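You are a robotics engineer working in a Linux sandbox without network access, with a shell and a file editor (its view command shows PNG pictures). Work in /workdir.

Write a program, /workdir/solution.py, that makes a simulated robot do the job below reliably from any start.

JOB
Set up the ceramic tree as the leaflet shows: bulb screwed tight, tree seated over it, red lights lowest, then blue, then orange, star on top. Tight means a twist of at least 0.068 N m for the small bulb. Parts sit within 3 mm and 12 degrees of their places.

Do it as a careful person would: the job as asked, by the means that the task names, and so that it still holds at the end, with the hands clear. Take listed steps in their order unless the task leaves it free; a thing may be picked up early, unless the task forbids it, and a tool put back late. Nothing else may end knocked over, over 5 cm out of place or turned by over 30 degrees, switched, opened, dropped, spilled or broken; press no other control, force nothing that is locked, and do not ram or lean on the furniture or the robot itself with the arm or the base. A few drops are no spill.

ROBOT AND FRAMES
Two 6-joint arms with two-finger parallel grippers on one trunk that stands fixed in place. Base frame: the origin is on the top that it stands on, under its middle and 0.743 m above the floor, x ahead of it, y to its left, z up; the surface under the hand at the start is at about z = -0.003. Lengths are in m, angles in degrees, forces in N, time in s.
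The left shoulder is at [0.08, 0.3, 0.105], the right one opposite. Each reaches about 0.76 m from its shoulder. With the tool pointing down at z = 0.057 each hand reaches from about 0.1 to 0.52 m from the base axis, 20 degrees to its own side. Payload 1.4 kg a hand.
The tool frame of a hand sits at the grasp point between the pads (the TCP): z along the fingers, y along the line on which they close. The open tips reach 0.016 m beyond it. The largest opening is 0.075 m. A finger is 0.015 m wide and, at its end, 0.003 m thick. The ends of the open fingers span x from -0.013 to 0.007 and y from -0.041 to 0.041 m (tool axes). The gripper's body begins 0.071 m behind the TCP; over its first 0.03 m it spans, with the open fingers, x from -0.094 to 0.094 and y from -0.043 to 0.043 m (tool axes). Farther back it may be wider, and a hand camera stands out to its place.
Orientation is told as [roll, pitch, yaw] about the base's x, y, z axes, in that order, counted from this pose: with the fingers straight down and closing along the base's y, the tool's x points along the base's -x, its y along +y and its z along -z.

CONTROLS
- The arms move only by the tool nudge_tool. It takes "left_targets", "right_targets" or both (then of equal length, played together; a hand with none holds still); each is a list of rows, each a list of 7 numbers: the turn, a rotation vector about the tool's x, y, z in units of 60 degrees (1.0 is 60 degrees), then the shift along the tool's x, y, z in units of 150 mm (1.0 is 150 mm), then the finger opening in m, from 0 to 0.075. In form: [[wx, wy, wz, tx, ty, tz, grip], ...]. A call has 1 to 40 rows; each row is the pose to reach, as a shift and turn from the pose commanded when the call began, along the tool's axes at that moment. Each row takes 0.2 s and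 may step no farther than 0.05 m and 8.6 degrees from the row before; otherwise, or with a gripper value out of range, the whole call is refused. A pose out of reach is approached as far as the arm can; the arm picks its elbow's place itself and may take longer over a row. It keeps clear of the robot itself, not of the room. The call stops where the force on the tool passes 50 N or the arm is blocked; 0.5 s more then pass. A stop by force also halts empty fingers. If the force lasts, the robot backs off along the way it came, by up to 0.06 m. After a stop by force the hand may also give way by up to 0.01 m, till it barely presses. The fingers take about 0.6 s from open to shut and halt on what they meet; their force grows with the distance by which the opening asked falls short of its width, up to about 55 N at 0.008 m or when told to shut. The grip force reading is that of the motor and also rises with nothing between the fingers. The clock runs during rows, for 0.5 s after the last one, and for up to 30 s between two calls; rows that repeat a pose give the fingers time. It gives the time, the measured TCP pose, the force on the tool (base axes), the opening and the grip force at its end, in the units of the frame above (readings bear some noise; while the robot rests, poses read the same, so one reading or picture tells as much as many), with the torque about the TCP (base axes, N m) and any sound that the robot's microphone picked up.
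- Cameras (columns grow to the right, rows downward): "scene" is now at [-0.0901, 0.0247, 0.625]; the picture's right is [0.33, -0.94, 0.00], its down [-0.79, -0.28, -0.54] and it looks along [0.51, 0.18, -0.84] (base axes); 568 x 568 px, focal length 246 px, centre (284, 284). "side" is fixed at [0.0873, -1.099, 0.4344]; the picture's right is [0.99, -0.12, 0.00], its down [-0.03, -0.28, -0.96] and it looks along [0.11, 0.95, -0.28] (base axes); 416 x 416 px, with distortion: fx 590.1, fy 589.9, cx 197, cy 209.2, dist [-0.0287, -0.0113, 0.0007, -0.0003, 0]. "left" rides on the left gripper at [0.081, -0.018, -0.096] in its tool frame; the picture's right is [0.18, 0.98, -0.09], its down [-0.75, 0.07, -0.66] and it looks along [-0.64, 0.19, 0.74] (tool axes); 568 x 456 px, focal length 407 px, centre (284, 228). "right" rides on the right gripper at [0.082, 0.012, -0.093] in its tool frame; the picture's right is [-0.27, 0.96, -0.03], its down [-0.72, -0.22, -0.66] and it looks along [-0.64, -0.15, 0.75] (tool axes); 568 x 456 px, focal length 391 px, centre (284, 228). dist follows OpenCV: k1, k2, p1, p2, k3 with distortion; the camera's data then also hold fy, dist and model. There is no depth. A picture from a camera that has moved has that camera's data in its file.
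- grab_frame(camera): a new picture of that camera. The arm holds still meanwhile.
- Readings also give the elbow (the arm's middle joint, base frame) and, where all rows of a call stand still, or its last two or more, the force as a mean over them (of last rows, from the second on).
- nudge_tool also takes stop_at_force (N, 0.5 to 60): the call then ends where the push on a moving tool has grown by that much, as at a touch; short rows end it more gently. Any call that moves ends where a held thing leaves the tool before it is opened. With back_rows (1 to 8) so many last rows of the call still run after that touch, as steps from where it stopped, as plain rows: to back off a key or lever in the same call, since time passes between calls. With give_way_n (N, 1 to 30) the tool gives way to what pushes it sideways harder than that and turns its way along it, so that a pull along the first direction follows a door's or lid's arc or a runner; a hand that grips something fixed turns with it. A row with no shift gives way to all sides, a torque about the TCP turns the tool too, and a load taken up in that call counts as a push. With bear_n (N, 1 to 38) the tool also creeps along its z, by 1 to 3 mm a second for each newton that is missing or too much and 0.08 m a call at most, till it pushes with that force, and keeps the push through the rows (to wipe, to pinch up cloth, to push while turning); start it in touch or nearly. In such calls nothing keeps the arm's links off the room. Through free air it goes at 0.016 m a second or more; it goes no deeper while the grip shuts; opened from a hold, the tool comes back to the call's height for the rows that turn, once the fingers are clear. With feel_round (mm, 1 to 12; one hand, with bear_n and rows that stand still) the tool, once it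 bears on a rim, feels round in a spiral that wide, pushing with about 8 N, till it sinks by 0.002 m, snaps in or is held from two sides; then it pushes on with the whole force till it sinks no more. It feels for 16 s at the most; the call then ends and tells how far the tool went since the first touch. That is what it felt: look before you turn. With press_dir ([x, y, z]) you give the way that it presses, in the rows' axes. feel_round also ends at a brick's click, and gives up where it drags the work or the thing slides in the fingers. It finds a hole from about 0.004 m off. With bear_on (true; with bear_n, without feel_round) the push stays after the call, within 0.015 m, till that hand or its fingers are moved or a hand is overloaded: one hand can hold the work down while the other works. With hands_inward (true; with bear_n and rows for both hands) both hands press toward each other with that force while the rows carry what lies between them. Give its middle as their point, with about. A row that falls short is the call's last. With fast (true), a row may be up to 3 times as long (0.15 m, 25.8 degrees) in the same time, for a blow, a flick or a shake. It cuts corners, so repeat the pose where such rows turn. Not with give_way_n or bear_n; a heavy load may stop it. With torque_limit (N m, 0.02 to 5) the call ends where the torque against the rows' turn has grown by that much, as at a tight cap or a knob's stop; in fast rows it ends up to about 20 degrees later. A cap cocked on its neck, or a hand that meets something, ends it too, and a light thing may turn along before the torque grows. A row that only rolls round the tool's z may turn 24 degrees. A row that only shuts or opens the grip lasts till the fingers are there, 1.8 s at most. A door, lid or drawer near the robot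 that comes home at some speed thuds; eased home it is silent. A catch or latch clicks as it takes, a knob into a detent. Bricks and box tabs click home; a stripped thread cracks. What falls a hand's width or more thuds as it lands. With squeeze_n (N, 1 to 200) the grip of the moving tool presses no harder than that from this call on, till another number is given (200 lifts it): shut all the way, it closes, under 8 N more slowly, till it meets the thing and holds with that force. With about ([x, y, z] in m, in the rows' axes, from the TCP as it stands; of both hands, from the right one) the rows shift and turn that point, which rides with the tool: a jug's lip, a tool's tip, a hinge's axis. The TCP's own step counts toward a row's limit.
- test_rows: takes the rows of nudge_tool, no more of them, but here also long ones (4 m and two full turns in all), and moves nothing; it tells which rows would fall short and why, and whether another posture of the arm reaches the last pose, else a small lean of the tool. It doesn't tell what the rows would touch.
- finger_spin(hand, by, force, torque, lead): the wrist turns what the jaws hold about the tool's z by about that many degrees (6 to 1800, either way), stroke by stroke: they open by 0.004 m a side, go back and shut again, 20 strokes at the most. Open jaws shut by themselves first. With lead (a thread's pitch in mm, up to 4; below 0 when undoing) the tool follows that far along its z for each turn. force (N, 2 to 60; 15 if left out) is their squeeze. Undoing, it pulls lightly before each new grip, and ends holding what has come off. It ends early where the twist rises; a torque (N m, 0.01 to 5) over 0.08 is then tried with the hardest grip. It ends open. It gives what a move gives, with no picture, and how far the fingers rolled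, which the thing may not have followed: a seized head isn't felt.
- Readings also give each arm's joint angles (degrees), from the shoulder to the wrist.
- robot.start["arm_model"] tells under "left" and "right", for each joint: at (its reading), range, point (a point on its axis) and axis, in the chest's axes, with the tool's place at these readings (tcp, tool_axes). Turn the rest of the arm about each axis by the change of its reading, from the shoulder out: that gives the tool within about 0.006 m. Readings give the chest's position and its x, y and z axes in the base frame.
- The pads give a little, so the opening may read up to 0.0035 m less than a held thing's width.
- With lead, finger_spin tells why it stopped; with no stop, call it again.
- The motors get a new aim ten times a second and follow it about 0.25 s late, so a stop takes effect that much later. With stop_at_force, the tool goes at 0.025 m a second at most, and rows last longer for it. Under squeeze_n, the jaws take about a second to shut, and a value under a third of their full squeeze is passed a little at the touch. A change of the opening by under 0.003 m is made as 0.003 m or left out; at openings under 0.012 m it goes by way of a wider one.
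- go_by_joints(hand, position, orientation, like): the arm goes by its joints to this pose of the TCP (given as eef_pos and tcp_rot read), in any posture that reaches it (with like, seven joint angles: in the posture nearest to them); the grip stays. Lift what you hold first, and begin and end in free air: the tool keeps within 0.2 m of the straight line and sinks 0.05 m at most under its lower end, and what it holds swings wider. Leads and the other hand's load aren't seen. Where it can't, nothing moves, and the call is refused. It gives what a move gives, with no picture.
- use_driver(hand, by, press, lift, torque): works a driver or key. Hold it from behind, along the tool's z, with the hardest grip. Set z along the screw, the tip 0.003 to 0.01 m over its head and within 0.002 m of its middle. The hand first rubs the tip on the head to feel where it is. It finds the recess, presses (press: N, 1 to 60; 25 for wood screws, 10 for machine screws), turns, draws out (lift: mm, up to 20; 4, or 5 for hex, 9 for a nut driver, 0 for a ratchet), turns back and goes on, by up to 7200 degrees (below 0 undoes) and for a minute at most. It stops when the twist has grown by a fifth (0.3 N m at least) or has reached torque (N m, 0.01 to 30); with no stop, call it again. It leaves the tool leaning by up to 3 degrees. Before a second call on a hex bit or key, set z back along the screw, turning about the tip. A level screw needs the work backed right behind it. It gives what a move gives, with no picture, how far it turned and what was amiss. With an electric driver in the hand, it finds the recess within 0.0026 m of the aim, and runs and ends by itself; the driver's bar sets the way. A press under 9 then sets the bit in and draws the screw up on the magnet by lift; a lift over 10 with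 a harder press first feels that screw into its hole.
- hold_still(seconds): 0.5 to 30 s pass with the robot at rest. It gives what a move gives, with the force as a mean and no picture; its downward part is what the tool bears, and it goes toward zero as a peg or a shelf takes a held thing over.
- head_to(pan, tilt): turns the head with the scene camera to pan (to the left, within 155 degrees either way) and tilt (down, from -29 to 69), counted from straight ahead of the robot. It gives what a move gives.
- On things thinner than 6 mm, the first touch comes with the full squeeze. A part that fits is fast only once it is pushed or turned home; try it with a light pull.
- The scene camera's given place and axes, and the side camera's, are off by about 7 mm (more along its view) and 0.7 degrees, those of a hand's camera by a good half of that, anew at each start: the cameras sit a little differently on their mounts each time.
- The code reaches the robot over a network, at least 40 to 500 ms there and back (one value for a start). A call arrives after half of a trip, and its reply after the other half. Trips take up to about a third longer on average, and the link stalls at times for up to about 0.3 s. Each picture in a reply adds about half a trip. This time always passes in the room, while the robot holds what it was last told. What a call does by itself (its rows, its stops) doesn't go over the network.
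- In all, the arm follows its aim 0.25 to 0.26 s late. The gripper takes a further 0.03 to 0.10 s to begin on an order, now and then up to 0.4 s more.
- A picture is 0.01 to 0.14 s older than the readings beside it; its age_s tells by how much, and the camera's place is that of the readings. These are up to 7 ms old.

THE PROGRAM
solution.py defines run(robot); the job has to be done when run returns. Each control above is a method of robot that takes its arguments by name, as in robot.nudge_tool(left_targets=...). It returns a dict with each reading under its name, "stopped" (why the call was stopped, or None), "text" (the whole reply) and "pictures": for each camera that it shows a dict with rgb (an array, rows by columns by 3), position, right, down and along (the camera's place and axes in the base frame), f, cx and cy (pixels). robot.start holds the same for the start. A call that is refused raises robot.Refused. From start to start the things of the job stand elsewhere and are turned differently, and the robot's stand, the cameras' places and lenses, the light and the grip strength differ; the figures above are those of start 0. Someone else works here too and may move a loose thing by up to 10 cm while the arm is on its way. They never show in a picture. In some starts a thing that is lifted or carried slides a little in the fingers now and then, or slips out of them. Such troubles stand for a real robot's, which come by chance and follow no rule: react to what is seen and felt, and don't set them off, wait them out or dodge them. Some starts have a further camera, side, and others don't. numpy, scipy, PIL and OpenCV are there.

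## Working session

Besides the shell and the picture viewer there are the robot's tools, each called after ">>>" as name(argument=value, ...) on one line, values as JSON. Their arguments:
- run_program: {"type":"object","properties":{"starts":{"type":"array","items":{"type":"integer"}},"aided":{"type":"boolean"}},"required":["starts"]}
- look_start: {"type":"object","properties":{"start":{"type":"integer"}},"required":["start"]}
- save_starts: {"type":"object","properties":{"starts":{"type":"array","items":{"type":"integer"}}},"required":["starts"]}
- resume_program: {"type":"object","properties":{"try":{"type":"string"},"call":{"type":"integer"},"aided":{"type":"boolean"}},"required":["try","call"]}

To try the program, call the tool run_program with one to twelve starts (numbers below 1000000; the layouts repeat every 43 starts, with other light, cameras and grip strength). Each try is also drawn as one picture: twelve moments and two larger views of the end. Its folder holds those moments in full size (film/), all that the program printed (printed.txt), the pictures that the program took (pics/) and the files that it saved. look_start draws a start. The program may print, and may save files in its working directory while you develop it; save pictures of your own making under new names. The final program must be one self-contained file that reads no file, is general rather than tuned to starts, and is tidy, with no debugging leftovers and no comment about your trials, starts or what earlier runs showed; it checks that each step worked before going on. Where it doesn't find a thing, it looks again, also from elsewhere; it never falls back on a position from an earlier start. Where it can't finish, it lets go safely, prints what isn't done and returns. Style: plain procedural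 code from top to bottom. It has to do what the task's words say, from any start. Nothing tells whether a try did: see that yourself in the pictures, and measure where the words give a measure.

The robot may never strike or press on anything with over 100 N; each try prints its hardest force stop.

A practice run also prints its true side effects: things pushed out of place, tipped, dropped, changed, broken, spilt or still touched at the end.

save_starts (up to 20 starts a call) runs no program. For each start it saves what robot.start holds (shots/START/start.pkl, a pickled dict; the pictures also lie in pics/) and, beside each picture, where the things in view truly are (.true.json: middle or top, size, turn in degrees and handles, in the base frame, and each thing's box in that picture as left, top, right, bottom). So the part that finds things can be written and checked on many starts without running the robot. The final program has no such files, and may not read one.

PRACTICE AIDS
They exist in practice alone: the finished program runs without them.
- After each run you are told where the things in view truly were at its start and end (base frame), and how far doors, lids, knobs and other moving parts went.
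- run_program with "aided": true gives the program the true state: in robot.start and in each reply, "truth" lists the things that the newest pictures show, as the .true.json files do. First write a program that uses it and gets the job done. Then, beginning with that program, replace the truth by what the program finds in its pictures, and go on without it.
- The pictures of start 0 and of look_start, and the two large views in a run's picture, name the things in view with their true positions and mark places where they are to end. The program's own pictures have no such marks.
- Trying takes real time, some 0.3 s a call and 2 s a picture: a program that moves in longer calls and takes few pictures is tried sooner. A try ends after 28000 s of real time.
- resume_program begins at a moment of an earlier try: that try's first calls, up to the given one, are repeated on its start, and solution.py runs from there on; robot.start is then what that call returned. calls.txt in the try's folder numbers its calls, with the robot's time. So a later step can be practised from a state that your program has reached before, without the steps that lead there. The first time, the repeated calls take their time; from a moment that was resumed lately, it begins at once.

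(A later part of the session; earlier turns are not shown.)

```bash
cd /workdir && cat src/i_look.py src/j_find.py
```

```text
# ---------------------------------------------------------------- getting about and looking with the hands

def solids_of(thing):
    T, s = pose_of(thing), size() * MM
    if thing.kind == "board":
        return [box(T @ shift(0, 0, BOARD[2] * s / 2), BOARD * (s, s, s / 2))]
    if thing.kind == "base":
        return [cone(spot_on(thing, (0, 0, z)), height * s, r0 * s, r1 * s)
                for z, height, r0, r1 in [(0, 14, 62, 60), (14, 16, 53, 46), (30, 13, 11, 11)]
                ] + [box(T @ shift(0, 0, 34 * s), (22 * s, 22 * s, 5 * s))]
    if thing.kind == "tree":
        cups = [cone(spot_on(thing, (x, y, z - 12)), 12 * s, 8 * s, 8 * s) for x, y, z in sum(CUPS.values(), [])]
        return cups + [cone(spot_on(thing, (0, 0, z0)), (z1 - z0) * s, r0 * s, r1 * s)
                       for z0, z1, r0, r1 in BRANCHES + [(163, 187, 10.4, 10.4)]]
    if thing.kind == "star":
        return [box(T @ shift(0, 0, 40.5 * s), (22 * s, 6 * s, 21 * s)), rod(T[:3, 3], spot_on(thing, (0, 0, 20)), 5 * s)]
    rods = [(6, 20, 6.8), (29, 36, 11.1), (40, 47, 6.8)] if thing.kind == "bulb" else [(2, 36, 2.6), (15, 27, 6.2)]
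    return [rod(spot_on(thing, (0, 0, z0)), spot_on(thing, (0, 0, z1)), r * s) for z0, z1, r in rods]


def things_solids(without=()):
    return [solid for thing in S.things if thing not in without for solid in solids_of(thing)]


def room_solids(hand):
    """The rest of the robot, the leaflet, the wall behind it and the other things on the table, made a bit bigger."""
    solids = robot_solids(hand) + [rod(foot, foot + UP * 0.22, 0.055) for foot in S.bottles]
    if S.leaflet is not None:
        solids += [box(S.leaflet @ CARD @ shift(0.04, 0, 0.15), (0.052, 0.225, 0.165)),
                   box(S.leaflet @ shift(0.1, 0, 0), (0.11, 0.225, 0.03)),
                   box(S.leaflet @ shift(0.39, 0, 0), (0.2, 1.5, 1.5))]
    return solids


def all_solids(hand, without=()):
    return room_solids(hand) + things_solids(list(without) + riders(hand))


def balls_of(kind, T):
    """Balls round a thing that has the pose T."""
    along = {"tree": [(25, 25), (65, 55), (110, 48), (150, 20)], "star": [(3, 3), (14, 6), (38.5, 23)],
             "bulb": [(6.5, 6.6), (15, 7), (31, 11.1), (44, 9)]}.get(kind, [(2.4, 2.4), (17, 6.5), (25, 6), (34, 4.5)])
    balls = [(0, 0, z, r) for z, r in along]
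    if kind == "tree":
        balls += [(*at, 14) for at in lathe([(62, 14)], count=16)] + [(*at, 14) for at in lathe([(36, 14)], count=8)]
    balls = np.array(balls) * MM * size()
    return np.c_[carry(T, balls[:, :3]), balls[:, 3]]


def load_of(hand):
    for thing in riders(hand):
        return balls_of(thing.kind, inv(tool_at(hand)) @ pose_of(thing))


def travel(hand, goal):
    """Takes the arm to a posture, round whatever is in the way; the other arm, if it is idle, goes aside first."""
    arm = S.arm[hand]
    if not joint_room(hand, goal) > -2 * DEG:
        raise Trouble("the %s hand can't reach" % hand)
    if not S.arm[OTHER[hand]].busy and not is_parked(OTHER[hand]):
        arm.busy = [arm.joints]
        try:
            park(OTHER[hand])
        finally:
            arm.busy = []
    way = find_way(hand, arm.joints, goal, all_solids(hand), max(arm.opening, arm.grip), load_of(hand))
    if not follow(hand, way[1:], pace=0.4 if arm.weight else 0.6 if riders(hand) else 0.9, still=2):
        raise Trouble("the %s arm was stopped on its way" % hand)


def is_parked(hand):
    return np.abs(S.arm[hand].joints - parked(hand)).max() < 5 * DEG


def park(hand):
    if not is_parked(hand):
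        travel(hand, parked(hand))


def set_grip(hand, opening, **options):
    S.arm[hand].grip = opening
    return note(S.robot.nudge_tool(**{hand + "_targets": [[0, 0, 0, 0, 0, 0, opening]]}, **options))


def in_sight(hand, tools, points, opening, solids):
    """For each pose of the tool, which of the points its camera would see."""
    view, cameras = S.arm[hand].view, tools @ mount_of(hand)
    local = carry(inv(cameras), points)
    uv = pixels(view, local)
    fingers = cv2.dilate(covered(view, [(hand_shape(opening), inv(mount_of(hand)), 0)]), disc(3))
    seen = in_picture(view, uv, 12) & (local[..., 2] > 0.06) & (sample(fingers, np.clip(uv, -9, 999)) == 0)
    i, j = np.nonzero(seen)
    line = points[j, None] + (cameras[i, :3, 3] - points[j])[:, None] * np.geomspace(0.04, 0.8, 9)[:, None]
    for solid in solids:
        near = length(np.cross(unit(line[:, -1] - line[:, 0]), solid[1] - line[:, 0])) < solid[2]
        hidden = distance_to(solid, line[near].reshape(-1, 3)).reshape(-1, 9).min(1, initial=1) < 0
        seen[i[near][hidden], j[near][hidden]] = False
    return seen


def facing(ahead):
    """Turns that take the z axis to these directions."""
    return turn(2, heading(ahead)) @ turn(1, np.arccos(unit(ahead)[..., 2]))


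def vantage(hand, points, distances, earlier=(), target=None, steep=(40, 85), gap=0.03):
    """The posture that shows the points best, and its worth.

    earlier lists views as (camera's place, which points it showed); a new direction is worth more than an old one."""
    arm, count, draw = S.arm[hand], 4000, S.random.uniform
    wanted = 0.3 ** sum((shown for _, shown in earlier), np.zeros(len(points)))
    aims = points[S.random.choice(len(points), (count, 2), p=wanted / wanted.sum())].mean(1)
    ahead = (turn(2, draw(0, 2 * np.pi, count)) @ turn(1, draw(*steep, count) * DEG))[:, :3, 0]
    in_camera = facing(rays(arm.view, np.c_[draw(200, 370, count), draw(90, 230, count)]))
    cameras = (shift(*(aims - ahead * draw(*distances, (count, 1))).T) @ facing(ahead)
               @ turn(2, draw(0, 2 * np.pi, count)) @ inv(in_camera))
    q = joints_for(hand, cameras @ inv(mount_of(hand)))
    q = q[joint_room(hand, q) > 6 * DEG][:350]
    if len(q):
        q = q[clearance(hand, q, all_solids(hand), arm.opening, load_of(hand), far=gap) >= gap]
    if not len(q):
        return None, 0.0
    tools = tool_at(hand, q)
    eyes = (tools @ mount_of(hand))[:, None, :3, 3]
    worth = in_sight(hand, tools, points, arm.opening, things_solids([target] + riders(hand))) * wanted
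    for eye, shown in earlier:
        worth *= np.where(shown, np.minimum(angle_between(eyes - points, eye - points) / (50 * DEG), 1), 1)
    worth = (worth * np.minimum(distances[1] / length(eyes - points), 1) ** 2).mean(1)
    worth /= 1 + 0.4 * length((q - arm.joints) * REACH)
    return q[worth.argmax()], worth.max()


def wobble(thing):
    """How far a thing may have moved since it was last seen, without anything being amiss."""
    if thing.on in SIDE:
        pads = hold_on(thing) @ shift(0, 0, 0.009)
        return doubt_of(np.array([0.1, 0.01, 0.1]), np.array([0.05, 0.3, 0.05]), scaled(pads, 1 / size()))
    if thing.kind in LANDMARKS:
        return doubt_of(np.array([0.08, 0.08, 0.005]), np.array([0.003, 0.003, 0.1]))
    return doubt_of(np.array([0.1, 0.1, 0.1]), 0.35, middle_of(thing))


def look(hand, target=None):
    """Takes a picture with a hand's camera and brings up to date all that it shows."""
    arm = S.arm[hand]
    view = arm.view = take_picture(hand)

    def order(thing):
        return thing.kind not in LANDMARKS, angle_between(as_seen(view, pose_of(thing))[:3, 3], (0, -0.2, 1))

    def track_all(things, amounts):
        return {thing: track(view, thing, [amount * wobble(thing) for amount in amounts(thing)]) for thing in things}

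    things = [thing for thing in sorted(S.things, key=order) if thing.sure]
    view.shown = track_all(things, lambda thing: (1, 300, 2500)[:2 + (thing is target or thing.kind in LANDMARKS)])
    around = [thing for thing in things if thing.on != hand and view.shown[thing] is not None]
    if len(around) > 1 and not any(view.shown[thing] for thing in around):  # the camera itself may be elsewhere
        before = S.x.copy(), S.P.copy()
        S.P[arm.drift, arm.drift] += DEG ** 2
        again = track_all(around, lambda thing: [1])
        S.log("relocate", list(again.values()))  # DEV
        if list(again.values()).count(True) > 1:
            view.shown.update(again)
        else:
            S.x, S.P = before
    for thing in things:
        if view.shown[thing] is False and thing.fit.worth > -0.17:
            view.shown[thing] = None
        thing.misses = 0 if view.shown[thing] else thing.misses + (view.shown[thing] is False)
    return view


def go_and_look(points, distances, earlier, hands=SIDE, **options):
    """Moves the hand that sees the points best and looks; adds the view to the list of earlier ones."""
    offers = {hand: vantage(hand, points, distances, earlier, **options) for hand in hands}
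    hand = max(offers, key=lambda name: offers[name][1])
    if offers[hand][1] <= 0:
        raise Trouble("no place to look from")
    travel(hand, offers[hand][0])
    solids = things_solids([options.get("target")] + riders(hand))
    earlier.append((camera_at(hand)[:3, 3], in_sight(hand, tool_at(hand)[None], points, S.arm[hand].opening, solids)[0]))
    return look(hand, options.get("target"))


# ---------------------------------------------------------------- finding things with the hands' cameras

def best_guess(views, thing, guesses):
    """Gives the thing the guess (carrier, pose, doubt) that the views bear out best; tells how each view went."""
    before, best = (S.x, S.P), None
    for guess in guesses:
        S.x, S.P = before[0].copy(), before[1].copy()
        set_pose(thing, *guess)
        score, verdicts = 0.0, []
        for view in views:
            verdicts.append(track(view, thing))
            if verdicts[-1] is not None:
                score += thing.fit.count * (thing.fit.share - 0.5) - 0.3 * min(thing.fit.surprise, 30)
            if not verdicts[0]:
                break
        if best is None or (bool(verdicts[0]), score) > best[0]:
            best = (bool(verdicts[0]), score), verdicts, S.x, S.P, thing.on, thing.anchor
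    _, verdicts, S.x, S.P, thing.on, thing.anchor = best
    return verdicts


def hue_of(rgb):
    """0 for red, 60 for yellow, -120 for blue."""
    return np.arctan2(3 ** 0.5 * (rgb[1] - rgb[2]), 2 * rgb[0] - rgb[1] - rgb[2]) / DEG


HUES = {"red": (-30, 10), "orange": (10, 32), "star": (30, 65), "blue": (-165, -95), "bulb": (-180, 180)}


def spots_of(view, kind):
    """The pixels of each patch that may be a thing of this kind that isn't known yet."""
    image = cv2.GaussianBlur(view.log @ np.float32(STANDS_OUT[SHAPES[kind][-1].colour]), (0, 0), 1.5)
    rise = cv2.morphologyEx(image, cv2.MORPH_TOPHAT, np.ones((45, 45) if kind in LIGHTS else (75, 75)))
    shapes = [shape for shape in hiders(view) if shape[0] is not SHAPES["board"]
              and (kind == "bulb" or shape[0] is not SHAPES["base"] and shape[0] is not SHAPES["tree"])]
    if S.leaflet is not None:
        shapes.append((LEAFLET, inv(view.pose) @ S.leaflet, 0))
    rise *= 1 - cv2.dilate(covered(view, shapes), disc(3))
    spots = []
    for level in (0.6, 0.35, 0.2):
        labels, count = ndimage.label(cv2.morphologyEx(np.uint8(rise > level), cv2.MORPH_OPEN, disc(3)))
        for label in range(1, count + 1):
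            inside = labels == label
            cloud = np.argwhere(inside)[:, ::-1]
            distance = length(at_height(view, cloud.mean(0), 0.02) - view.pose[:3, 3])
            area = len(cloud) * (distance / view.f / MM) ** 2 / (1 if kind in LIGHTS else 3)
            hue = hue_of(np.median(view.rgb[inside], axis=0))
            if (55 < area < 560 and distance < 0.45 and HUES[kind][0] < hue < HUES[kind][1]
                    and all(length(cloud.mean(0) - other.mean(0)) > 6 for other in spots)):
                spots.append(cloud)
    return spots


def over_board(point, margin=0.0):
    boards = all_of("board")
    return bool(boards) and (np.abs(point_of(inv(pose_of(boards[0])), point))[:2] < BOARD[:2] * MM * size() + margin).all()


def guesses_for(view, kind, cloud):
    """The ways in which a thing may stand or lie, so as to show as this patch."""
    s, middle, poses = size() * MM, shift(0, 0, MIDDLE[kind] * MM), []
    for on_board in (True, False):
        at = at_height(view, cloud.mean(0), (MIDDLE[kind] + 4 * on_board) * s)
        if over_board(at, -0.006) == on_board:
            doubt = doubt_of(np.array([4, 4, 0.6]), np.array([9 - 6 * on_board] * 2 + [10 if kind == "star" else 1]), middle)
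            poses += [(shift(*at) @ turn(2, yaw * DEG), doubt) for yaw in range(0, 180, 20 if kind == "star" else 180)]
        flat = at_height(view, cloud, (GIRTH[kind] + BOARD[2] * on_board) * s)
        if over_board(flat.mean(0), -0.006) == on_board:
            along = heading(np.linalg.eigh(np.cov(flat.T))[1][:, -1])
            doubt = doubt_of(np.array([4, 0.5, 5]), np.array([4, 18, 1]), middle)
            poses += [(shift(*flat.mean(0)) @ turn(2, along + yaw * DEG) @ turn(0, np.pi / 2), doubt)
                      for yaw in range(90, 450, 24 if kind == "star" else 60)]
    return [(None, shift(0, 0, -table_height()) @ T @ shift(0, 0, -MIDDLE[kind] * s), doubt) for T, doubt in poses]


WANTED = {"star": 1, **dict.fromkeys(LIGHTS, 4), "bulb": 1}


def missing():
    return [kind for kind, count in WANTED.items() if len(all_of(kind)) < count]


def leaning_guesses(view, kind, cloud, others):
    """The ways in which a thing may lean, at the place where this patch and one in another view meet."""
    eye, ray = view.pose[:3, 3], view.pose[:3, :3] @ rays(view, cloud.mean(0))
    meetings = []
    for other in others:
        for patch in other.spots.get(kind, []):
            both = np.c_[ray, -other.pose[:3, :3] @ rays(other, patch.mean(0))]
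            far = np.linalg.lstsq(both, other.pose[:3, 3] - eye, rcond=None)[0]
            meetings.append((length(eye + both @ far - other.pose[:3, 3]), *(eye + ray * far[0] - UP * table_height())))
    miss, x, y, z = min(meetings, default=(1, 0, 0, 0))
    if miss > 3 * MM or not 0 < z < 0.27:
        return []
    doubt = doubt_of(3, np.array([18, 18, 1]), shift(0, 0, MIDDLE[kind] * MM))
    return [(None, shift(x, y, z) @ turn(2, yaw * DEG) @ turn(1, tilt * DEG) @ shift(0, 0, -MIDDLE[kind] * MM * size()), doubt)
            for tilt, step in [(0, 360), (35, 60), (75, 45), (115, 45), (160, 120)] for yaw in range(0, 360, step)]


def find_small(view, earlier):
    """Adds the lights, bulb and star that a view shows together with at least one of the earlier ones."""
    view.spots = {}
    for kind in missing():
        view.spots[kind] = spots_of(view, kind)
        for cloud in view.spots[kind]:
            at = at_height(view, cloud.mean(0), 0.015)
            others = [other for other in earlier[::-1]
                      if in_picture(other, pixels(other, point_of(inv(other.pose), at)), -40)][:5]
            known = [pixels(view, (as_seen(view, pose_of(thing)) @ middle_of(thing))[:3, 3]) for thing in all_of(kind)]
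            if not others or kind not in missing() or any(length(cloud - uv).min() < 3 for uv in known):
                continue
            for guesses in filter(None, [guesses_for(view, kind, cloud), leaning_guesses(view, kind, cloud, others)]):
                thing = new_thing(kind, *guesses[0])
                verdicts = best_guess([view] + others, thing, guesses)
                if verdicts[0] and verdicts.count(True) >= max(2, 2 * verdicts.count(False)):
                    S.log("found", kind, thing.number, verdicts, round(hue_of(np.median(view.rgb[cloud[:, 1], cloud[:, 0]], axis=0))))  # DEV
                    if over_board(spot_on(thing, (0, 0, MIDDLE[kind]))):
                        ride_on(thing, the("board"))
                    break
                forget(thing)


def survey(middle, radius, enough, most):
    """Looks over a part of the table from all sides, till enough() or for so many views."""
    points = GRID[::5, ::5][length(GRID[::5, ::5] - middle * (1, 1, 0)) < radius] + UP * (table_height() + 0.008)
    points += [UP * 0.018 * over_board(point, 0.002) for point in points]
    views, earlier = [], []
    try:
        while len(views) < most and not enough():
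            view = keep_view(go_and_look(points, (0.19, 0.28), earlier))
            find_small(view, views)
            views.append(view)
    finally:
        S.spare_slots += [view.slot for view in views]


def marks_of(thing):
    """Points all over a thing, for choosing views of it."""
    if thing.kind == "board":
        points = np.r_[oblong(*BOARD, 2), HOLES]
    elif thing.kind == "tree":
        points = sum(CUPS.values(), [(0, 0, 187), (0, 0, 165)])
    elif thing.kind == "base":
        points = lathe([(61, 8), (25, 38), (8, 43)], count=6)
    else:
        points = lathe([(3, 0), (GIRTH[thing.kind], MIDDLE[thing.kind]), (3, 1.65 * MIDDLE[thing.kind])], count=4)
    return carry(pose_of(thing), np.array(points) * MM * size())


def settle(thing):
    """Looks at the base, board or tree from close by, till two views agree on how it is turned."""
    period, step = {"base": (90, 10), "board": (360, 90), "tree": (90, 90)}[thing.kind]
    earlier, last = [], None
    for _ in range(6):
        thing.sure = False
        view = go_and_look(marks_of(thing), (0.18, 0.26), earlier, target=thing, steep=(35, 75), gap=0.035)
        T = shift(*pose_of(thing)[:2, 3], 0) @ turn(2, heading(pose_of(thing)[:, 0]))
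        guesses = [(None, T @ turn(2, yaw * DEG), on_table(8, 5)) for yaw in range(0, period, step)]
        if best_guess([view], thing, guesses)[0]:
            thing.sure, thing.misses, yaw = True, 0, heading(pose_of(thing)[:, 0])
            S.log("settle", thing.kind, view.camera, round(yaw / DEG))  # DEV
            if last is not None and abs(wrap(yaw - last, min(period, 180) * DEG)) < 5 * DEG:
                return
            last = yaw
    forget(thing)


def find_landmarks():
    """Finds whichever of base, board and tree aren't known, and what else stands on the table."""
    for pan in (None, 0, 30, -30):
        if not all(all_of(kind) for kind in LANDMARKS):
            for hand in SIDE:
                park(hand)
            if pan is not None:
                note(S.robot.head_to(pan=pan, tilt=55))
            view = take_picture("scene")
            if S.leaflet is None:
                S.leaflet = find_leaflet(view)
            for kind in LANDMARKS[::-1]:
                if not all_of(kind):
                    find_big(view, kind)
            S.bottles = find_bottles(view)
            for thing in all_of(*LANDMARKS):
                if not thing.sure:
                    settle(thing)
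```

```bash
cd /workdir && cat src/k_grasp.py src/l_skills.py
```

```text
# ---------------------------------------------------------------- choosing how to hold a thing and where to take it
# A hold is the tool's pose in the thing's frame. Costs are in rough units; inf means that it can't be done.

LIFT = {"tree": 0.07, "star": 0.022, "bulb": 0.024, **dict.fromkeys(LIGHTS, 0.022)}  # how far it goes straight up
LENGTH = {"bulb": GLASS[-1][1], **dict.fromkeys(LIGHTS, HEAD[-1][1])}
TO_TAKE, TO_LET_GO = 0.010, 0.006  # how much wider than a thing the fingers open
EXTRA_MOVE = 2.5


def width_of(kind, hold):
    return (LENGTH[kind] if kind in LENGTH and abs(hold[2, 1]) > 0.7 else 2 * GIRTH[kind]) * MM * size()


def holds_for(kind):
    """Holds across a thing (by height on it, point of the pads and lean of the tool) and end to end, with costs."""
    spots = {"tree": [(176, 0, 5, 0)], "star": [(41, 0, 7, 0), (46, 0, 10, 0.4)],
             "bulb": [(32, 0, 8, 0), (32, 0, 11, 0.5)]}.get(
        kind, [(21, 1, 10, 0), (23, 1, 11.5, 0.3), (20, -1, 12.5, 0.4), (20, 3, 12.5, 0.4)])
    holds, costs = [], []
    for (height, x, z, cost), lean in itertools.product(spots, range(-130, 131, 10)):
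        holds.append(shift(0, 0, height * MM * size()) @ turn(1, np.pi + lean * DEG) @ shift(-x * MM, 0, -z * MM))
        end_on = np.exp(-((lean - 38) / 14) ** 2) * (kind in LIGHTS)  # the camera would look along its axis
        costs.append(cost + 1.5 * end_on + 0.004 * abs(lean) + 2 * (kind == "bulb" and lean != 0))
    for way in (1, -1) if kind in LENGTH else ():
        holds.append(shift(0, 0, LENGTH[kind] * MM * size() / 2) @ turn(0, way * np.pi / 2) @ shift(0, 0, -0.011))
        costs.append(3)
    return np.array(holds), np.array(costs)


def spins_for(kind, giving):
    """The turns about its own axis that make no difference to a thing."""
    step = {"star": (180, 90), "tree": (10, 90)}.get(kind, (15, 7.5))[giving]
    return turn(2, np.arange(0, 360, step) * DEG)


def work_cost(hand, tools, opening, lift, without, sights):
    """What it costs to go down to, and up from, each pose of the tool, while seeing some points."""
    shape, tools = tools.shape[:-2], tools.reshape(-1, 4, 4)
    raised = shift(0, 0, np.array([0, 0.5, 1]) * lift)[:, None] @ tools
    q = joints_for(hand, raised)
    room = joint_room(hand, q).min(0)
    cost = np.where(room > 2.5 * DEG, 1.5 * np.clip(1 - room / (14 * DEG), 0, 1) ** 2, np.inf)
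    things = things_solids(without)
    for level, solids, least, plenty in [(0, things, 1.2, 9), (2, things, 1.2, 9), (1, things, 1.2, 9),
                                         (1, room_solids(hand), 2, 9)]:
        left = np.flatnonzero(np.isfinite(cost))
        if len(left):
            gap = clearance(hand, q[level, left], solids, opening, tip_slack=0.007, far=0.01) / MM
            cost[left] += np.where(gap > least, 2 * (np.maximum(plenty - gap, 0) / (plenty - least)) ** 2, np.inf)
    left = np.flatnonzero(np.isfinite(cost))
    if len(left):
        cost[left] += 1 - in_sight(hand, raised[2, left], sights, opening, things).mean(1)
    return cost.reshape(shape)


def cost_table(kind, T, holds, without, giving):
    """The cost of taking a thing from the pose T, or of giving it up there, by hand, hold and spin."""
    tools = T @ spins_for(kind, giving) @ holds[:, None]
    heights = (165, 187) if kind == "tree" else (13, 16) if giving else (13, 1.5 * MIDDLE[kind])
    sights = carry(T, lathe([(4, z) for z in heights], count=3) * MM * size())
    openings = np.array([width_of(kind, hold) for hold in holds]) + (TO_LET_GO if giving else TO_TAKE)
    table = np.zeros((2,) + tools.shape[:2])
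    for (k, hand), opening in itertools.product(enumerate(SIDE), set(openings)):
        table[k, openings == opening] = work_cost(hand, tools[openings == opening], opening, LIFT[kind], without, sights)
    return table


def seat_pose(seat):
    return footing(seat, S.x)


def seats_for(kind):
    """The places where things of this kind belong."""
    if kind in ("bulb", "tree"):
        on, places = the("base"), [(0, 0, 29.5 if kind == "tree" else 36)]
    else:
        on, places = the("tree"), [(x, y, z - STEM[-1][1]) for x, y, z in CUPS.get(kind, [(0, 0, 187)])]
    return [Record(name=(kind, k), on=on, anchor=shift(*np.array(place) * MM)) for k, place in enumerate(places)]


def gap_at(points, solids):
    return np.min([distance_to(solid, np.atleast_2d(points)) for solid in solids], axis=0)


def stops_for(thing):
    """Places where a thing can be put down in order to take it anew: holes of the board, free spots on the table."""
    kind, stops = thing.kind, []
    for board in all_of("board"):
        for x, y, z in {"tree": [], "bulb": [BULB_HOLE], "star": HOLES + [STAR_HOLE]}.get(kind, HOLES):
            if gap_at(spot_on(board, (x, y, z + 10)), things_solids([thing, board])) > 0.016:
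                stops.append(Record(name=None, on=board, anchor=shift(x * MM, y * MM, (z - STEM[-1][1]) * MM)))
    spots = GRID[::3, ::3].reshape(-1, 3)
    spots = spots[(spots[:, 0] > 0.14) & (length(spots) < 0.5) & (length(spots - pose_of(thing)[:3, 3]) < 0.3)]
    solids = things_solids([thing]) + room_solids("left") + room_solids("right")
    spots = spots[gap_at(spots + UP * (table_height() + 0.01), solids) > (0.1 if kind == "tree" else 0.05)]
    for x, y, _ in S.random.permutation(spots)[:24 * (kind != "star")]:
        lying = shift(0, 0, GIRTH[kind] * MM * size()) @ turn(0, np.pi / 2) @ shift(0, 0, -MIDDLE[kind] * MM)
        stops.append(Record(name=None, on=None, anchor=shift(x, y, 0) @ turn(2, S.random.uniform(0, 2 * np.pi))
                            @ (np.eye(4) if kind == "tree" else lying)))
    return stops


def hold_on(thing):
    return inv(pose_of(thing)) @ tool_at(thing.on)


def plan_moves(thing, seats, stops=()):
    """For each seat, the first move on the cheapest way there, by up to two stops."""
    kind = thing.kind
    holds, hold_costs = holds_for(kind)
    if thing.on in SIDE:
        holds, hold_costs = np.r_[holds, [hold_on(thing)]], np.r_[hold_costs, 0]
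        taking = np.full((2, len(holds), 1), np.inf)
        taking[list(SIDE).index(thing.on), -1] = 0
    else:
        taking = cost_table(kind, pose_of(thing), holds, [thing], False)
        taking += S.random.uniform(0, 0.5 * thing.tries, taking.shape[:2] + (1,))
    places = list(seats) + list(stops)
    giving = np.array([cost_table(kind, seat_pose(place), holds, [thing], place in seats).min(2) for place in places])
    first = (taking.min(2) + hold_costs + giving).reshape(len(places), -1)
    step = (giving[:, None] + giving + hold_costs).min((2, 3)) + EXTRA_MOVE
    step[:len(seats)] = np.inf
    np.fill_diagonal(step, 0)
    total = first.min(1)[:, None] + (step[:, :, None] + step).min(1)
    moves = []
    for goal in range(len(seats)):
        place = total[:, goal].argmin()
        hand, hold = divmod(first[place].argmin(), len(holds))
        moves.append(Record(thing=thing, cost=total[place, goal], hand=list(SIDE)[hand], to=places[place],
                            hold=spins_for(kind, False)[taking[hand, hold].argmin()] @ holds[hold], seat=seats[goal]))
    return moves


def share_out(things, seats):
    """Straight moves that give each thing a seat of its own as cheaply as can be, the cheapest first."""
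    moves = [plan_moves(thing, seats) for thing in things]
    costs = np.array([[min(move.cost, 7 + 0.001 * min(move.cost, 99)) for move in row] for row in moves])
    chosen = [moves[i][j] for i, j in zip(*linear_sum_assignment(costs))]
    return sorted(chosen, key=lambda move: min(move.cost, 7) + 2 * move.thing.tries)


def next_move(things, seats):
    for move in share_out(things, seats):
        if move.cost > 4.5:
            move = plan_moves(move.thing, [move.seat], stops_for(move.thing))[0]
        if np.isfinite(move.cost):
            return move
    raise Trouble("no way was found to take the %s to its place" % things[0].kind)


# ---------------------------------------------------------------- taking and putting

def glide(hand, goal, free=True, pace=0.2):
    """Takes the tool slowly along a straight line."""
    now = tool_at(hand)
    move = move_size(inv(now) @ goal)
    shares = np.linspace(0, 1, int(length(move[:3]) / 0.012) + 2)[1:, None]
    way = joints_for(hand, now @ small_move(shares * move))
    if (joint_room(hand, way) < -1.5 * DEG).any():
        raise Trouble("the %s hand can't reach" % hand)
    if not follow(hand, list(way), free=free, pace=pace):
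        raise Trouble("the %s hand was stopped" % hand)


def standoff(hand, T):
    """A roomy pose near T, with a free straight line between the two."""
    arm = S.arm[hand]
    ways = unit(np.r_[[UP, UP / 2 - T[:3, 2]], lathe([(0.7, 1), (1, 0.3)], count=8)])
    poses = shift(*(ways[:, None] * np.array([0, 0.008, 0.016, 0.027, 0.04])[:, None]).T) @ T
    q = joints_for(hand, poses)
    gap = clearance(hand, np.nan_to_num(q).reshape(-1, 6), all_solids(hand), max(arm.opening, arm.grip), load_of(hand))
    gap = np.where(joint_room(hand, q) > 2 * DEG, gap.reshape(q.shape[:2]), -1)
    worth = np.minimum(gap, 0.022) - 0.03 * length((poses - T)[..., :3, 3]) - 0.03 * length((poses - T)[..., :2, 3])
    worth[1:][np.minimum.accumulate(gap[1:]) < min(gap[0, 0] - 0.0005, 0.006)] = -2
    return poses[np.unravel_index(worth.argmax(), worth.shape)]


def confirm(hand, thing):
    """Looks, and makes sure that the pictures don't speak against the thing being where it should be."""
    if thing.on == hand and not is_holding(hand, thing):
        raise Trouble("the %s has left the fingers" % thing.kind)
    verdicts = [look(eye, thing).shown[thing] for eye in SIDE if eye == hand or S.arm[eye].busy]
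    if False in verdicts and True not in verdicts:
        raise Trouble("the %s is not seen where it was" % thing.kind)


def is_holding(hand, thing):
    return S.arm[hand].width > width_of(thing.kind, hold_on(thing)) - 0.0065


SQUEEZE = {"tree": 45, "bulb": 14}


def take(hand, thing, hold):
    """Goes down round a thing, with its eye on it, and grips it."""
    kind, width = thing.kind, width_of(thing.kind, hold)
    planned, pads = pose_of(thing) @ hold, (0, 0, 0.011)

    def goal(lift):
        off = miss_of(planned, pose_of(thing) @ hold, pads)
        if length(off[:3]) > 0.012 or angle_between(pose_of(thing)[:3, 2], (planned @ inv(hold))[:3, 2]) > 12 * DEG:
            raise Trouble("the %s has moved" % kind)
        return shift(*off[:3] + UP * lift) @ planned

    set_grip(hand, width + TO_TAKE)
    travel(hand, joints_for(hand, standoff(hand, goal(0.022))))
    confirm(hand, thing)
    glide(hand, goal(0.022))
    confirm(hand, thing)
    for lift, within in [(0.008, (1.5, 1.5, 2.5)), (0, (1.3, 1.3, 1))]:
        edge_to(hand, goal(lift), pads, np.array(within), 2.5, 3)
        confirm(hand, thing)
    edge_to(hand, goal(0), pads, np.array([1.6, 1.6, 1.2]), 3, 2)
    S.log("take", kind, thing.number, "miss", miss_of(tool_at(hand), goal(0), pads) / U6)  # DEV
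    if length(miss_of(tool_at(hand), goal(0), pads)[:3]) > 0.0045:
        raise Trouble("the fingers don't get round the %s" % kind)
    set_grip(hand, 0, squeeze_n=SQUEEZE.get(kind, 20))
    S.log("  width", S.arm[hand].width / MM, width / MM, "force", S.reply[hand + "_gripper_force"])  # DEV
    if not -0.0065 < S.arm[hand].width - width < 0.003:
        set_grip(hand, width + TO_TAKE)
        raise Trouble("the fingers did not get hold of the %s" % kind)
    pinch(hand, thing)
    if kind == "tree":
        S.arm[hand].weight, start = 5.0, tool_at(hand)
        for lift in (0.018, 0.03):
            glide(hand, shift(0, 0, lift) @ start)
    lift_off(hand, LIFT[kind] - 0.03 * (kind == "tree"))
    confirm(hand, thing)


def pinch(hand, thing):
    """Notes that a thing now rides on a hand, squarely between the pads."""
    jog(thing.on)
    ride_on(thing, hand)
    pads = inv(thing.anchor) @ shift(0, 0, 0.011)
    unsettle(thing, doubt_of(np.array([0.5, 2, 0.5]), np.array([3, 2, 3]), scaled(pads, 1 / size())))
    x = with_changes()
    T = inv(tool_at(hand, x=x)) @ pose_of(thing, x)
    if abs(pads[2, 1]) < 0.7:
        assume_zero(np.c_[point_of(T, (0, 0, pads[2, 3]))[:, 1], T[:, 1, 2]], [0.25 * MM, 1.2 * DEG])
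    S.arm[hand].opening = width_of(thing.kind, pads)


def jog(thing, amount=40):
    """Notes that a big thing, and what it stands on, may have been pushed a little."""
    if thing in S.things:
        unsettle(thing, amount * wobble(thing))
        jog(thing.on, amount)


def lift_off(hand, height):
    """Straight up, then away to where there is room."""
    for share in (1, 0.6, 0.3):
        if joint_room(hand, joints_for(hand, shift(0, 0, share * height) @ tool_at(hand))) > -DEG:
            glide(hand, shift(0, 0, share * height) @ tool_at(hand), False, 0.12)
            break
    glide(hand, standoff(hand, tool_at(hand)))


def let_go(hand, thing, carrier):
    arm, width = S.arm[hand], width_of(thing.kind, hold_on(thing))
    if arm.weight:
        arm.weight = 0.0
        send(hand, [arm.joints], pace=0.15)
    ride_on(thing, carrier)
    set_grip(hand, width + TO_LET_GO)


def post_watch(hand, goals, points, target):
    """Brings the other hand's camera to where it sees some points while this hand works at the goals."""
    arm, other = S.arm[hand], OTHER[hand]
    arm.busy = [arm.joints] + list(joints_for(hand, np.array(goals)))
    own_view = ((goals[-1] @ mount_of(hand))[:3, 3], np.full(len(points), not arm.weight))
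    try:
        go_and_look(points, (0.15, 0.24), [own_view], [other], target=target, steep=(12, 42), gap=0.022)
        S.arm[other].busy = [S.arm[other].joints]
    except Trouble as e:
        S.log("no watch", e)  # DEV
        park(other)
    finally:
        arm.busy = []


def bring(hand, thing, place, steps):
    """Brings a held thing over its place and down by steps (height, allowed miss sideways), looking at each."""
    kind = thing.kind
    costs = cost_table(kind, seat_pose(place), hold_on(thing)[None], [thing], True)[list(SIDE).index(hand), 0]
    if not np.isfinite(costs.min()):
        raise Trouble("the %s can't be put there as it is held" % kind)
    spin = spins_for(kind, True)[costs.argmin()]
    lead = (0, 0, 0) if seat_pose(place)[2, 2] > 0.5 else (0, 0, MIDDLE[kind] * MM * size())

    def goal(lift):
        return shift(0, 0, lift) @ seat_pose(place) @ spin @ hold_on(thing)

    def check():
        confirm(hand, thing)
        if place.on and place.on.misses > 1:
            raise Trouble("the %s is not seen where it was" % place.on.kind)

    if place.on and (kind == "tree" or thing.tries):
        points = lathe([(61, -20), (70, 25)], count=8) if kind == "tree" else lathe([(5, 14), (5, 30)], count=4)
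        post_watch(hand, [goal(LIFT[kind]), goal(0)], carry(seat_pose(place), points * MM * size()), thing)
    travel(hand, joints_for(hand, standoff(hand, goal(LIFT[kind]))))
    check()
    glide(hand, goal(LIFT[kind]))
    check()
    for k, (lift, within) in enumerate(steps):
        allowed = np.array([within, within, max(1.5, lift / 15)])
        for attempt in range(3):
            edge_to(hand, goal(lift * MM), point_of(inv(hold_on(thing)), lead), allowed, 2.5, 3, free=k == 0)
            check()
            miss = miss_of(tool_at(hand), goal(lift * MM), point_of(inv(hold_on(thing)), lead))[:3] / MM
            S.log("  bring", kind, lift, miss, "slip", move_size(inv(thing.anchor) @ inv(hold_on(thing))) / U6, np.array(S.reply[hand + "_force"]), S.arm[hand].weight or "")  # DEV
            if length(miss / allowed) < 1.4:
                break
            if attempt and miss[2] < -1.5 * allowed[2] or attempt == 2 and length(miss / allowed) > 2.2:
                raise Trouble("the %s does not go into its place" % kind)
    return spin


STEPS = {"tree": [(60, 3), (35, 3), (13, 1.2), (5, 1.5), (0, 2)], "bulb": [(10, 1), (4, 1.5), (0, 2)]}


def put(hand, thing, place):
    """Puts a held thing in its place, and checks that it stays there."""
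    kind = thing.kind
    steps = STEPS.get(kind, [(15, 0.8), (8, 1.3), (1.5, 1.6)]) if place.on else [(8, 3), (1.5 * (kind != "tree"), 4)]
    spin = bring(hand, thing, place, steps)
    if kind in STEPS and place.on:
        glide(hand, shift(0, 0, -0.003) @ tool_at(hand), False)
    let_go(hand, thing, place.on)
    jog(place.on)
    if kind == "tree":
        doubt = doubt_of(1.5, np.array([0.7, 0.7, 3]))
    else:
        doubt = doubt_of(np.array([0.5, 0.5, 1.5]), 4) if place.on else doubt_of(2, 5, middle_of(thing))
    set_pose(thing, place.on, place.anchor @ spin, doubt)
    look(hand, thing)
    lift_off(hand, 0.022)
    confirm(hand, thing)
    S.arm[OTHER[hand]].busy = []
    S.log("put", kind, move_size(inv(seat_pose(place) @ spin) @ pose_of(thing)) / U6)  # DEV


def carry_out(move):
    hand, thing = move.hand, move.thing
    S.log("move", thing.kind, thing.number, hand, move.to.name, "cost", move.cost, "lean", round(wrap(np.arctan2(-move.hold[2, 0], move.hold[2, 2]) - np.pi) / DEG))  # DEV
    S.at_work = hand, thing
    if thing.on != hand:
        take(hand, thing, move.hold)
    put(hand, thing, move.to)
    S.at_work = None


# ---------------------------------------------------------------- screwing the bulb in

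TIGHT = 0.068  # N m
HOME, PITCH = 29.3, 2.8  # the height of the bulb's foot on the base when it is home, and its thread's pitch (mm)


def bulb_height():
    return (inv(pose_of(the("base"))) @ pose_of(the("bulb")))[2, 3] / MM / size()


def over_bulb(yaw, lift=0.0):
    """Tool poses that grip the bulb from above, on the socket's axis."""
    x, y, z = spot_on(the("base"), (0, 0, np.clip(bulb_height(), HOME, 37) + MIDDLE["bulb"]))
    return shift(x, y, z + 0.008 + lift) @ turn(2, yaw) @ turn(1, np.pi)


def best_swing():
    """The hand, and the falling yaws of its tool, for the longest free stroke round the bulb."""
    yaws, best = np.arange(360, -150, -7.5) * DEG, (0, None, None)
    for hand in SIDE:
        cost = work_cost(hand, over_bulb(yaws), 0.038, 0.025, [the("bulb")], marks_of(the("base")))
        for first, count in itertools.product(range(48), range(5, 22)):
            worth = count / (2 + cost[first:first + count].max())
            if worth > best[0]:
                best = worth, hand, yaws[first:first + count]
    if not best[0]:
        raise Trouble("no hand has room to turn the bulb")
    return best[1:]


def twist_on(hand, count):
    return np.mean([note(S.robot.hold_still(seconds=0.5))[hand + "_ft_torque"][2] for _ in range(count)])


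def screw_in():
    """Turns the bulb stroke by stroke with a light grip that slips on it, then harder, till the twist is enough.

    The hand presses down meanwhile, so that the base stays where it is."""
    bulb, base = the("bulb"), the("base")
    hand, yaws = best_swing()
    S.at_work = hand, bulb
    opening = 2 * GIRTH["bulb"] * MM * size() + 0.013

    def swing(angles, press=0.0):
        if not follow(hand, list(joints_for(hand, over_bulb(angles, -press))), free=not press, still=2):
            raise Trouble("the hand was stopped while it turned")

    set_grip(hand, opening)
    travel(hand, joints_for(hand, standoff(hand, over_bulb(yaws[0], 0.025))))
    confirm(hand, bulb)
    glide(hand, over_bulb(yaws[0], 0.025))
    confirm(hand, bulb)
    glide(hand, over_bulb(yaws[0]))
    swing(yaws[:4])
    idle = twist_on(hand, 6)  # what the wrist's own friction shows as
    swing(yaws[3::-1])
    squeeze, turned, hard = 6.0, 0.0, False
    for _ in range(40):
        confirm(hand, bulb)
        to_go = (bulb_height() - HOME) / PITCH * 360
        stroke = yaws[:4 if hard else int(np.clip(to_go + 40, 60, 150) / 7.5) + 1]
        edge_to(hand, over_bulb(yaws[0]), (0, 0, 0.008), np.array([1, 1, 2]), 2, 3)
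        set_grip(hand, 0, squeeze_n=squeeze)
        swing(stroke, np.clip(squeeze, 6, 16) * MM)
        twist = twist_on(hand, 6 if hard else 2) - idle
        set_grip(hand, opening)
        jog(base, 400)
        unsettle(bulb, doubt_of(np.array([0.2, 0.2, 1]), 1))
        confirm(hand, bulb)
        turned += stroke[0] - stroke[-1]
        S.log("stroke", round(turned / DEG), "squeeze", squeeze, "twist", twist, "idle", idle, "height", bulb_height())  # DEV
        if hard and twist > TIGHT + 0.05 and bulb_height() < HOME + 3:
            S.tight = True
            break
        if hard and twist > TIGHT + 0.05:  # it binds before it is down: back out and start the thread anew
            set_grip(hand, 0, squeeze_n=squeeze + 8)
            swing(stroke[::-1], 0.008)
            set_grip(hand, opening)
        else:
            swing(stroke[::-1])
        hard = twist > 0.04
        squeeze = min(1.4 * max(squeeze, 8), 30) if hard else 6 + 3 * (turned > 850 * DEG) + 3 * (turned > 1200 * DEG)
    lift_off(hand, 0.03)
    S.at_work = None
```

```bash
cd /workdir && cat src/z_run.py dev_rec.py mk.sh tr.sh lg.sh ed.py
```

```text
# ---------------------------------------------------------------- the job

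def get_ready():
    """Lifts both hands straight out of the work, and measures how their cameras sit."""
    for hand in SIDE:
        reset_aim(hand)
        raised = S.arm[hand].joints + np.array([0, -25, -3, 0, 0, 0]) * DEG
        raised[3] = 86 * DEG
        follow(hand, [raised, parked(hand)], pace=0.7)
        for opening in (0.04, 0.075):
            set_grip(hand, opening)
            find_fingers(hand)


def learn_arm(hand):
    """Looks at the big things from a few postures, so that the filter knows the arm's faults before it works."""
    for kinds in (LANDMARKS, ["base"], ["board"]):
        try:
            go_and_look(np.concatenate([marks_of(the(kind)) for kind in kinds]), (0.19, 0.28), [], [hand], gap=0.04)
        except Trouble:
            continue


def sits_in(thing, seat):
    """Whether a thing is within 3 mm and 12 degrees of a seat."""
    T = inv(seat_pose(seat)) @ pose_of(thing)
    if thing.kind == "bulb":  # anywhere along its thread
        T[2, 3] -= np.clip(T[2, 3], -0.009, 0.002)
    turned = abs(wrap(heading(T[:, 0]), np.pi / 2)) if thing.kind in ("star", "tree") else 0
    return thing.on not in SIDE and length(T[:3, 3]) < 0.003 and np.hypot(angle_between(T[:3, 2], UP), turned) < 12 * DEG


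def still_to_do(kind):
    """The things of a kind that are in no seat, and the seats that are empty."""
    things, seats = all_of(kind), seats_for(kind)
    return ([thing for thing in things if not any(sits_in(thing, seat) for seat in seats)],
            [seat for seat in seats if not any(sits_in(thing, seat) for thing in things)])


def lose(thing):
    S.log("lost", thing.kind, thing.number)  # DEV
    S.lost_at.append(pose_of(thing)[:3, 3])
    forget(thing)


def check_on(thing):
    """Looks at a thing from other sides; it counts as lost unless two views show it."""
    earlier, shown = [], 0
    unsettle(thing, 100 * wobble(thing))
    while len(earlier) < 3 + shown and shown < 2:
        shown += bool(go_and_look(marks_of(thing), (0.16, 0.24), earlier, target=thing, steep=(25, 75)).shown[thing])
    if shown < 2:
        lose(thing)


def search(kind):
    """Looks for missing things: where one was lost, else round the board, then all over the table."""
    while S.lost_at:
        survey(S.lost_at.pop(), 0.14, lambda: not missing(), 6)
    survey(pose_of(the("board"))[:3, 3], 0.17, lambda: kind not in missing(), 8)
    survey(np.array([0.3, 0, 0]), 0.5, lambda: kind not in missing(), 30)


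def recover():
    """After a mishap: gets the hand clear, and finds out what has become of the thing that it worked on."""
    hand, thing = S.at_work
    S.at_work = None
    thing.tries += 1
    if thing.on == hand and not is_holding(hand, thing):
        ride_on(thing, None)
        S.arm[hand].weight = 0.0
    if thing.on != hand and S.arm[hand].grip == 0:
        set_grip(hand, max(S.arm[hand].width + TO_TAKE, 0.022))
    try:
        lift_off(hand, 0.022)
    finally:
        S.arm[OTHER[hand]].busy = []
    if thing.on == hand:
        unsettle(thing, 200 * wobble(thing))
    else:
        check_on(thing)


def do_next():
    """Does the next piece of the job; False if there is none left."""
    held = [thing for thing in S.things if thing.on in SIDE]
    if not held:
        for thing in list(S.things):
            if thing.misses >= 3 and thing in S.things:
                check_on(thing)
        find_landmarks()
        search(None)
    for kind in [thing.kind for thing in held] + list(ORDER):
        loose, seats = still_to_do(kind)
        if seats and loose:
            carry_out(next_move(held or loose, seats))
        elif seats:
            search(kind)
            if kind in missing():
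                raise Trouble("a %s part can't be found" % kind)
        elif kind == "bulb" and not S.tight:
            screw_in()
        else:
            continue
        return True
    return False


ORDER = ("bulb", "tree") + LIGHTS + ("star",)


def run(robot):
    begin(robot)
    get_ready()
    find_landmarks()
    for hand in SIDE:
        learn_arm(hand)
    survey(pose_of(the("board"))[:3, 3], 0.17, lambda: not missing(), 10)
    mishaps = 0
    for _ in range(40):
        S.snap("next")  # DEV
        try:
            if S.at_work:
                recover()
            if not do_next():
                break
        except Trouble as trouble:
            S.log("TROUBLE", trouble)  # DEV
            mishaps += 1
            if mishaps > 4:
                break
    for hand in SIDE:
        park(hand)


import pickle,time,traceback,os
class Rec:
    def __init__(s,r): s.r=r; s.log=[]; s.start=r.start; s.Refused=r.Refused; s.n=0; s.t=0; s.truth=r.start.get('truth'); s.pics=0
    def __getattr__(s,n):
        def f(**k):
            s.n+=1
            try: o=getattr(s.r,n)(**k)
            except s.r.Refused as e: s.log.append((n,k,str(e))); raise
            c=dict(o)
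            if c.get('pictures'): c['pictures']={a:{x:(cv2.imencode('.png',np.asarray(y))[1] if x=='rgb' else y) for x,y in p.items()} for a,p in o['pictures'].items()}; s.pics+=1
            s.log.append((n,k,c)); s.t=o.get('time',s.t) or s.t
            if o.get('truth') and n=='grab_frame': s.truth=o['truth']
            if o.get('stopped') or n=='finger_spin' or 'out of reach' in o['text'] or 'sound' in o['text'].lower() or 'heard' in o['text'].lower(): _log('!!',n,o.get('stopped'),'|'.join(l for l in o['text'].split('\n') if not l.startswith(('left_','right_','chest','head ','time')))[:400])
            return o
        return f
def _fmt(a):
    if isinstance(a,np.ndarray): return str(np.round(a,1).tolist()).replace(' ','')
    if isinstance(a,float): return '%.3g'%a
    return str(a)
def _log(*a):
    with open('log.txt','a') as f: f.write('%d %.0fs p%d '%(REC.n,REC.t,REC.pics)+' '.join(_fmt(x) for x in a)+'\n')
def _plain(o,seen):
    if isinstance(o,Record):
        if id(o) not in seen: seen[id(o)]=d={'__rec':1}; d.update({k:_plain(v,seen) for k,v in vars(o).items() if k not in ('robot','log','snap','fits','fit','dbg','numbers','reply','shown','drawn','spots') or (k=='log' and o is not S)})
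        return seen[id(o)]
    if isinstance(o,dict): return {k:_plain(v,seen) for k,v in o.items()}
    if isinstance(o,(list,tuple)): return type(o)(_plain(v,seen) for v in o)
    return o
def _back(o,seen):
    if isinstance(o,dict) and '__rec' in o:
        if id(o) not in seen: seen[id(o)]=r=Record(); vars(r).update({k:_back(v,seen) for k,v in o.items() if k!='__rec'})
        return seen[id(o)]
    if isinstance(o,dict): return {k:_back(v,seen) for k,v in o.items()}
    if isinstance(o,(list,tuple)): return type(o)(_back(v,seen) for v in o)
    return o
def _snap(name):
    _log('SNAP',name); pickle.dump(_plain(S,{}),open('snap_%04d.pkl'%REC.n,'wb'))
def _load(path):
    vars(S).update(vars(_back(pickle.load(open(path,'rb')),{}))); S.numbers=itertools.count(1000); S.fits=[]
_take=take_picture; _LAST=[]
def _flush():
    if _LAST:
        v,n=_LAST.pop(); k=1.5; im=np.ascontiguousarray((255*(v.rgb[...,::-1]/255)**0.75).astype(np.uint8)); o=cv2.resize(im,None,fx=k,fy=k,interpolation=cv2.INTER_CUBIC)
        for f in getattr(v,'drawn',{}).values():
            if f is not None:
                for u,h in zip((pixels(v,carry(f.pose,f.edges.points))+.5)*k-.5,f.hit): cv2.circle(o,tuple((np.clip(u,-99,2000)*16).astype(int).tolist()),12,(0,255,0) if h else (255,0,255),-1,cv2.LINE_AA,4)
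        if v.camera=='scene':
            for b in S.bottles: cv2.line(o,*[tuple(u) for u in (pixels(v,carry(inv(v.pose),[b,b+UP*.2]))*k).astype(int).tolist()],(0,0,255),2)
            if S.leaflet is not None: cv2.polylines(o,[(pixels(v,carry(inv(v.pose)@S.leaflet,LEAFLET[0].corners))*k).astype(np.int32)],True,(255,255,0))
        cv2.putText(o,'%d %s'%(n,v.camera),(3,18),0,0.7,(0,255,255),2); cv2.imwrite('v%03d.jpg'%n,o,[1,88])
    S.fits=[]
def take_picture(camera):
    _flush(); v=_take(camera); v.drawn={}; _LAST.append((v,REC.pics)); return v
_track=track
def track(view,thing,*a,**k):
    r=_track(view,thing,*a,**k); d=getattr(view,'drawn',{}); old=d.get(thing.number)
    if thing.fit is not None and (old is None or thing.fit.share>old.share): d[thing.number]=thing.fit
    return r
def _report():
    for t in S.things:
        T=pose_of(t); _log(' ',t.number,t.kind,spot_on(t,(0,0,{'star':30.8,'bulb':26.6,'tree':93.5,'base':21.5,'board':7.6}.get(t.kind,19.4)))/MM,'tilt %.0f yaw %.0f'%(angle_between(T[:3,2],UP)/DEG,heading(T[:,0] if T[2,2]>.7 else T[:,2])/DEG))
_run=run; _begin=begin; RESUME=None
def run(robot):
    global REC,begin,get_ready
    REC=Rec(robot); S.fits=[]; S.log=_log; S.snap=_snap; t0=time.time(); open('log.txt','w').close()
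    if RESUME:
        def begin(r): _load(RESUME); S.robot=r; REC.n=int(RESUME[-8:-4]); S.reply=r.start
        def get_ready(): pass
    try: _run(REC)
    except Exception: _log(traceback.format_exc()); print(traceback.format_exc()[-300:])
    _flush(); _report(); _log('size %.3f table %.1f real %.0f'%(size(),table_height()/MM,time.time()-t0))
    pickle.dump((robot.start,REC.log),open('rec.pkl','wb'))
U6=np.array([MM]*3+[DEG]*3)
#!/bin/bash
# mk.sh [snapshot path] : dev build
cd /workdir; cat src/*.py dev_rec.py > solution.py
[ -n "$1" ] && echo "RESUME='/workdir/$1'" >> solution.py
[ -f dev_extra.py ] && cat dev_extra.py >> solution.py
python -c "import solution"
#!/bin/bash
# tr.sh RUN [context] : troubles of a run
for d in /workdir/runs/$1*; do echo "== $(basename $d) $(tail -n1 $d/log.txt)"; grep -v SNAP $d/log.txt | grep -B${2:-0} -E 'TROUBLE|!!|Error|lost|no watch|File' | grep -v '^--' | cut -c1-200; done
#!/bin/bash
for d in "$@"; do grep -v '^[0-9]* [0-9]*s p[0-9]*   [0-9]' /workdir/runs/$d/log.txt; done
def sub(f,a,b,n=1):
    s=open('/workdir/src/'+f).read(); assert s.count(a)>=1,(f,a); assert n==0 or s.count(a)==n,(f,a,s.count(a)); open('/workdir/src/'+f,'w').write(s.replace(a,b))
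def fn(f,name,new):
    """replace a top-level function"""
    import re
    s=open('/workdir/src/'+f).read(); m=re.search(r'^def %s\(.*?(?=\n\n\n|\n*\Z)'%name,s,re.S|re.M); assert m,(f,name)
    e=m.end()+(3 if not new.strip() else 0)
    open('/workdir/src/'+f,'w').write(s[:m.start()]+new.strip('\n')+s[e:])
```

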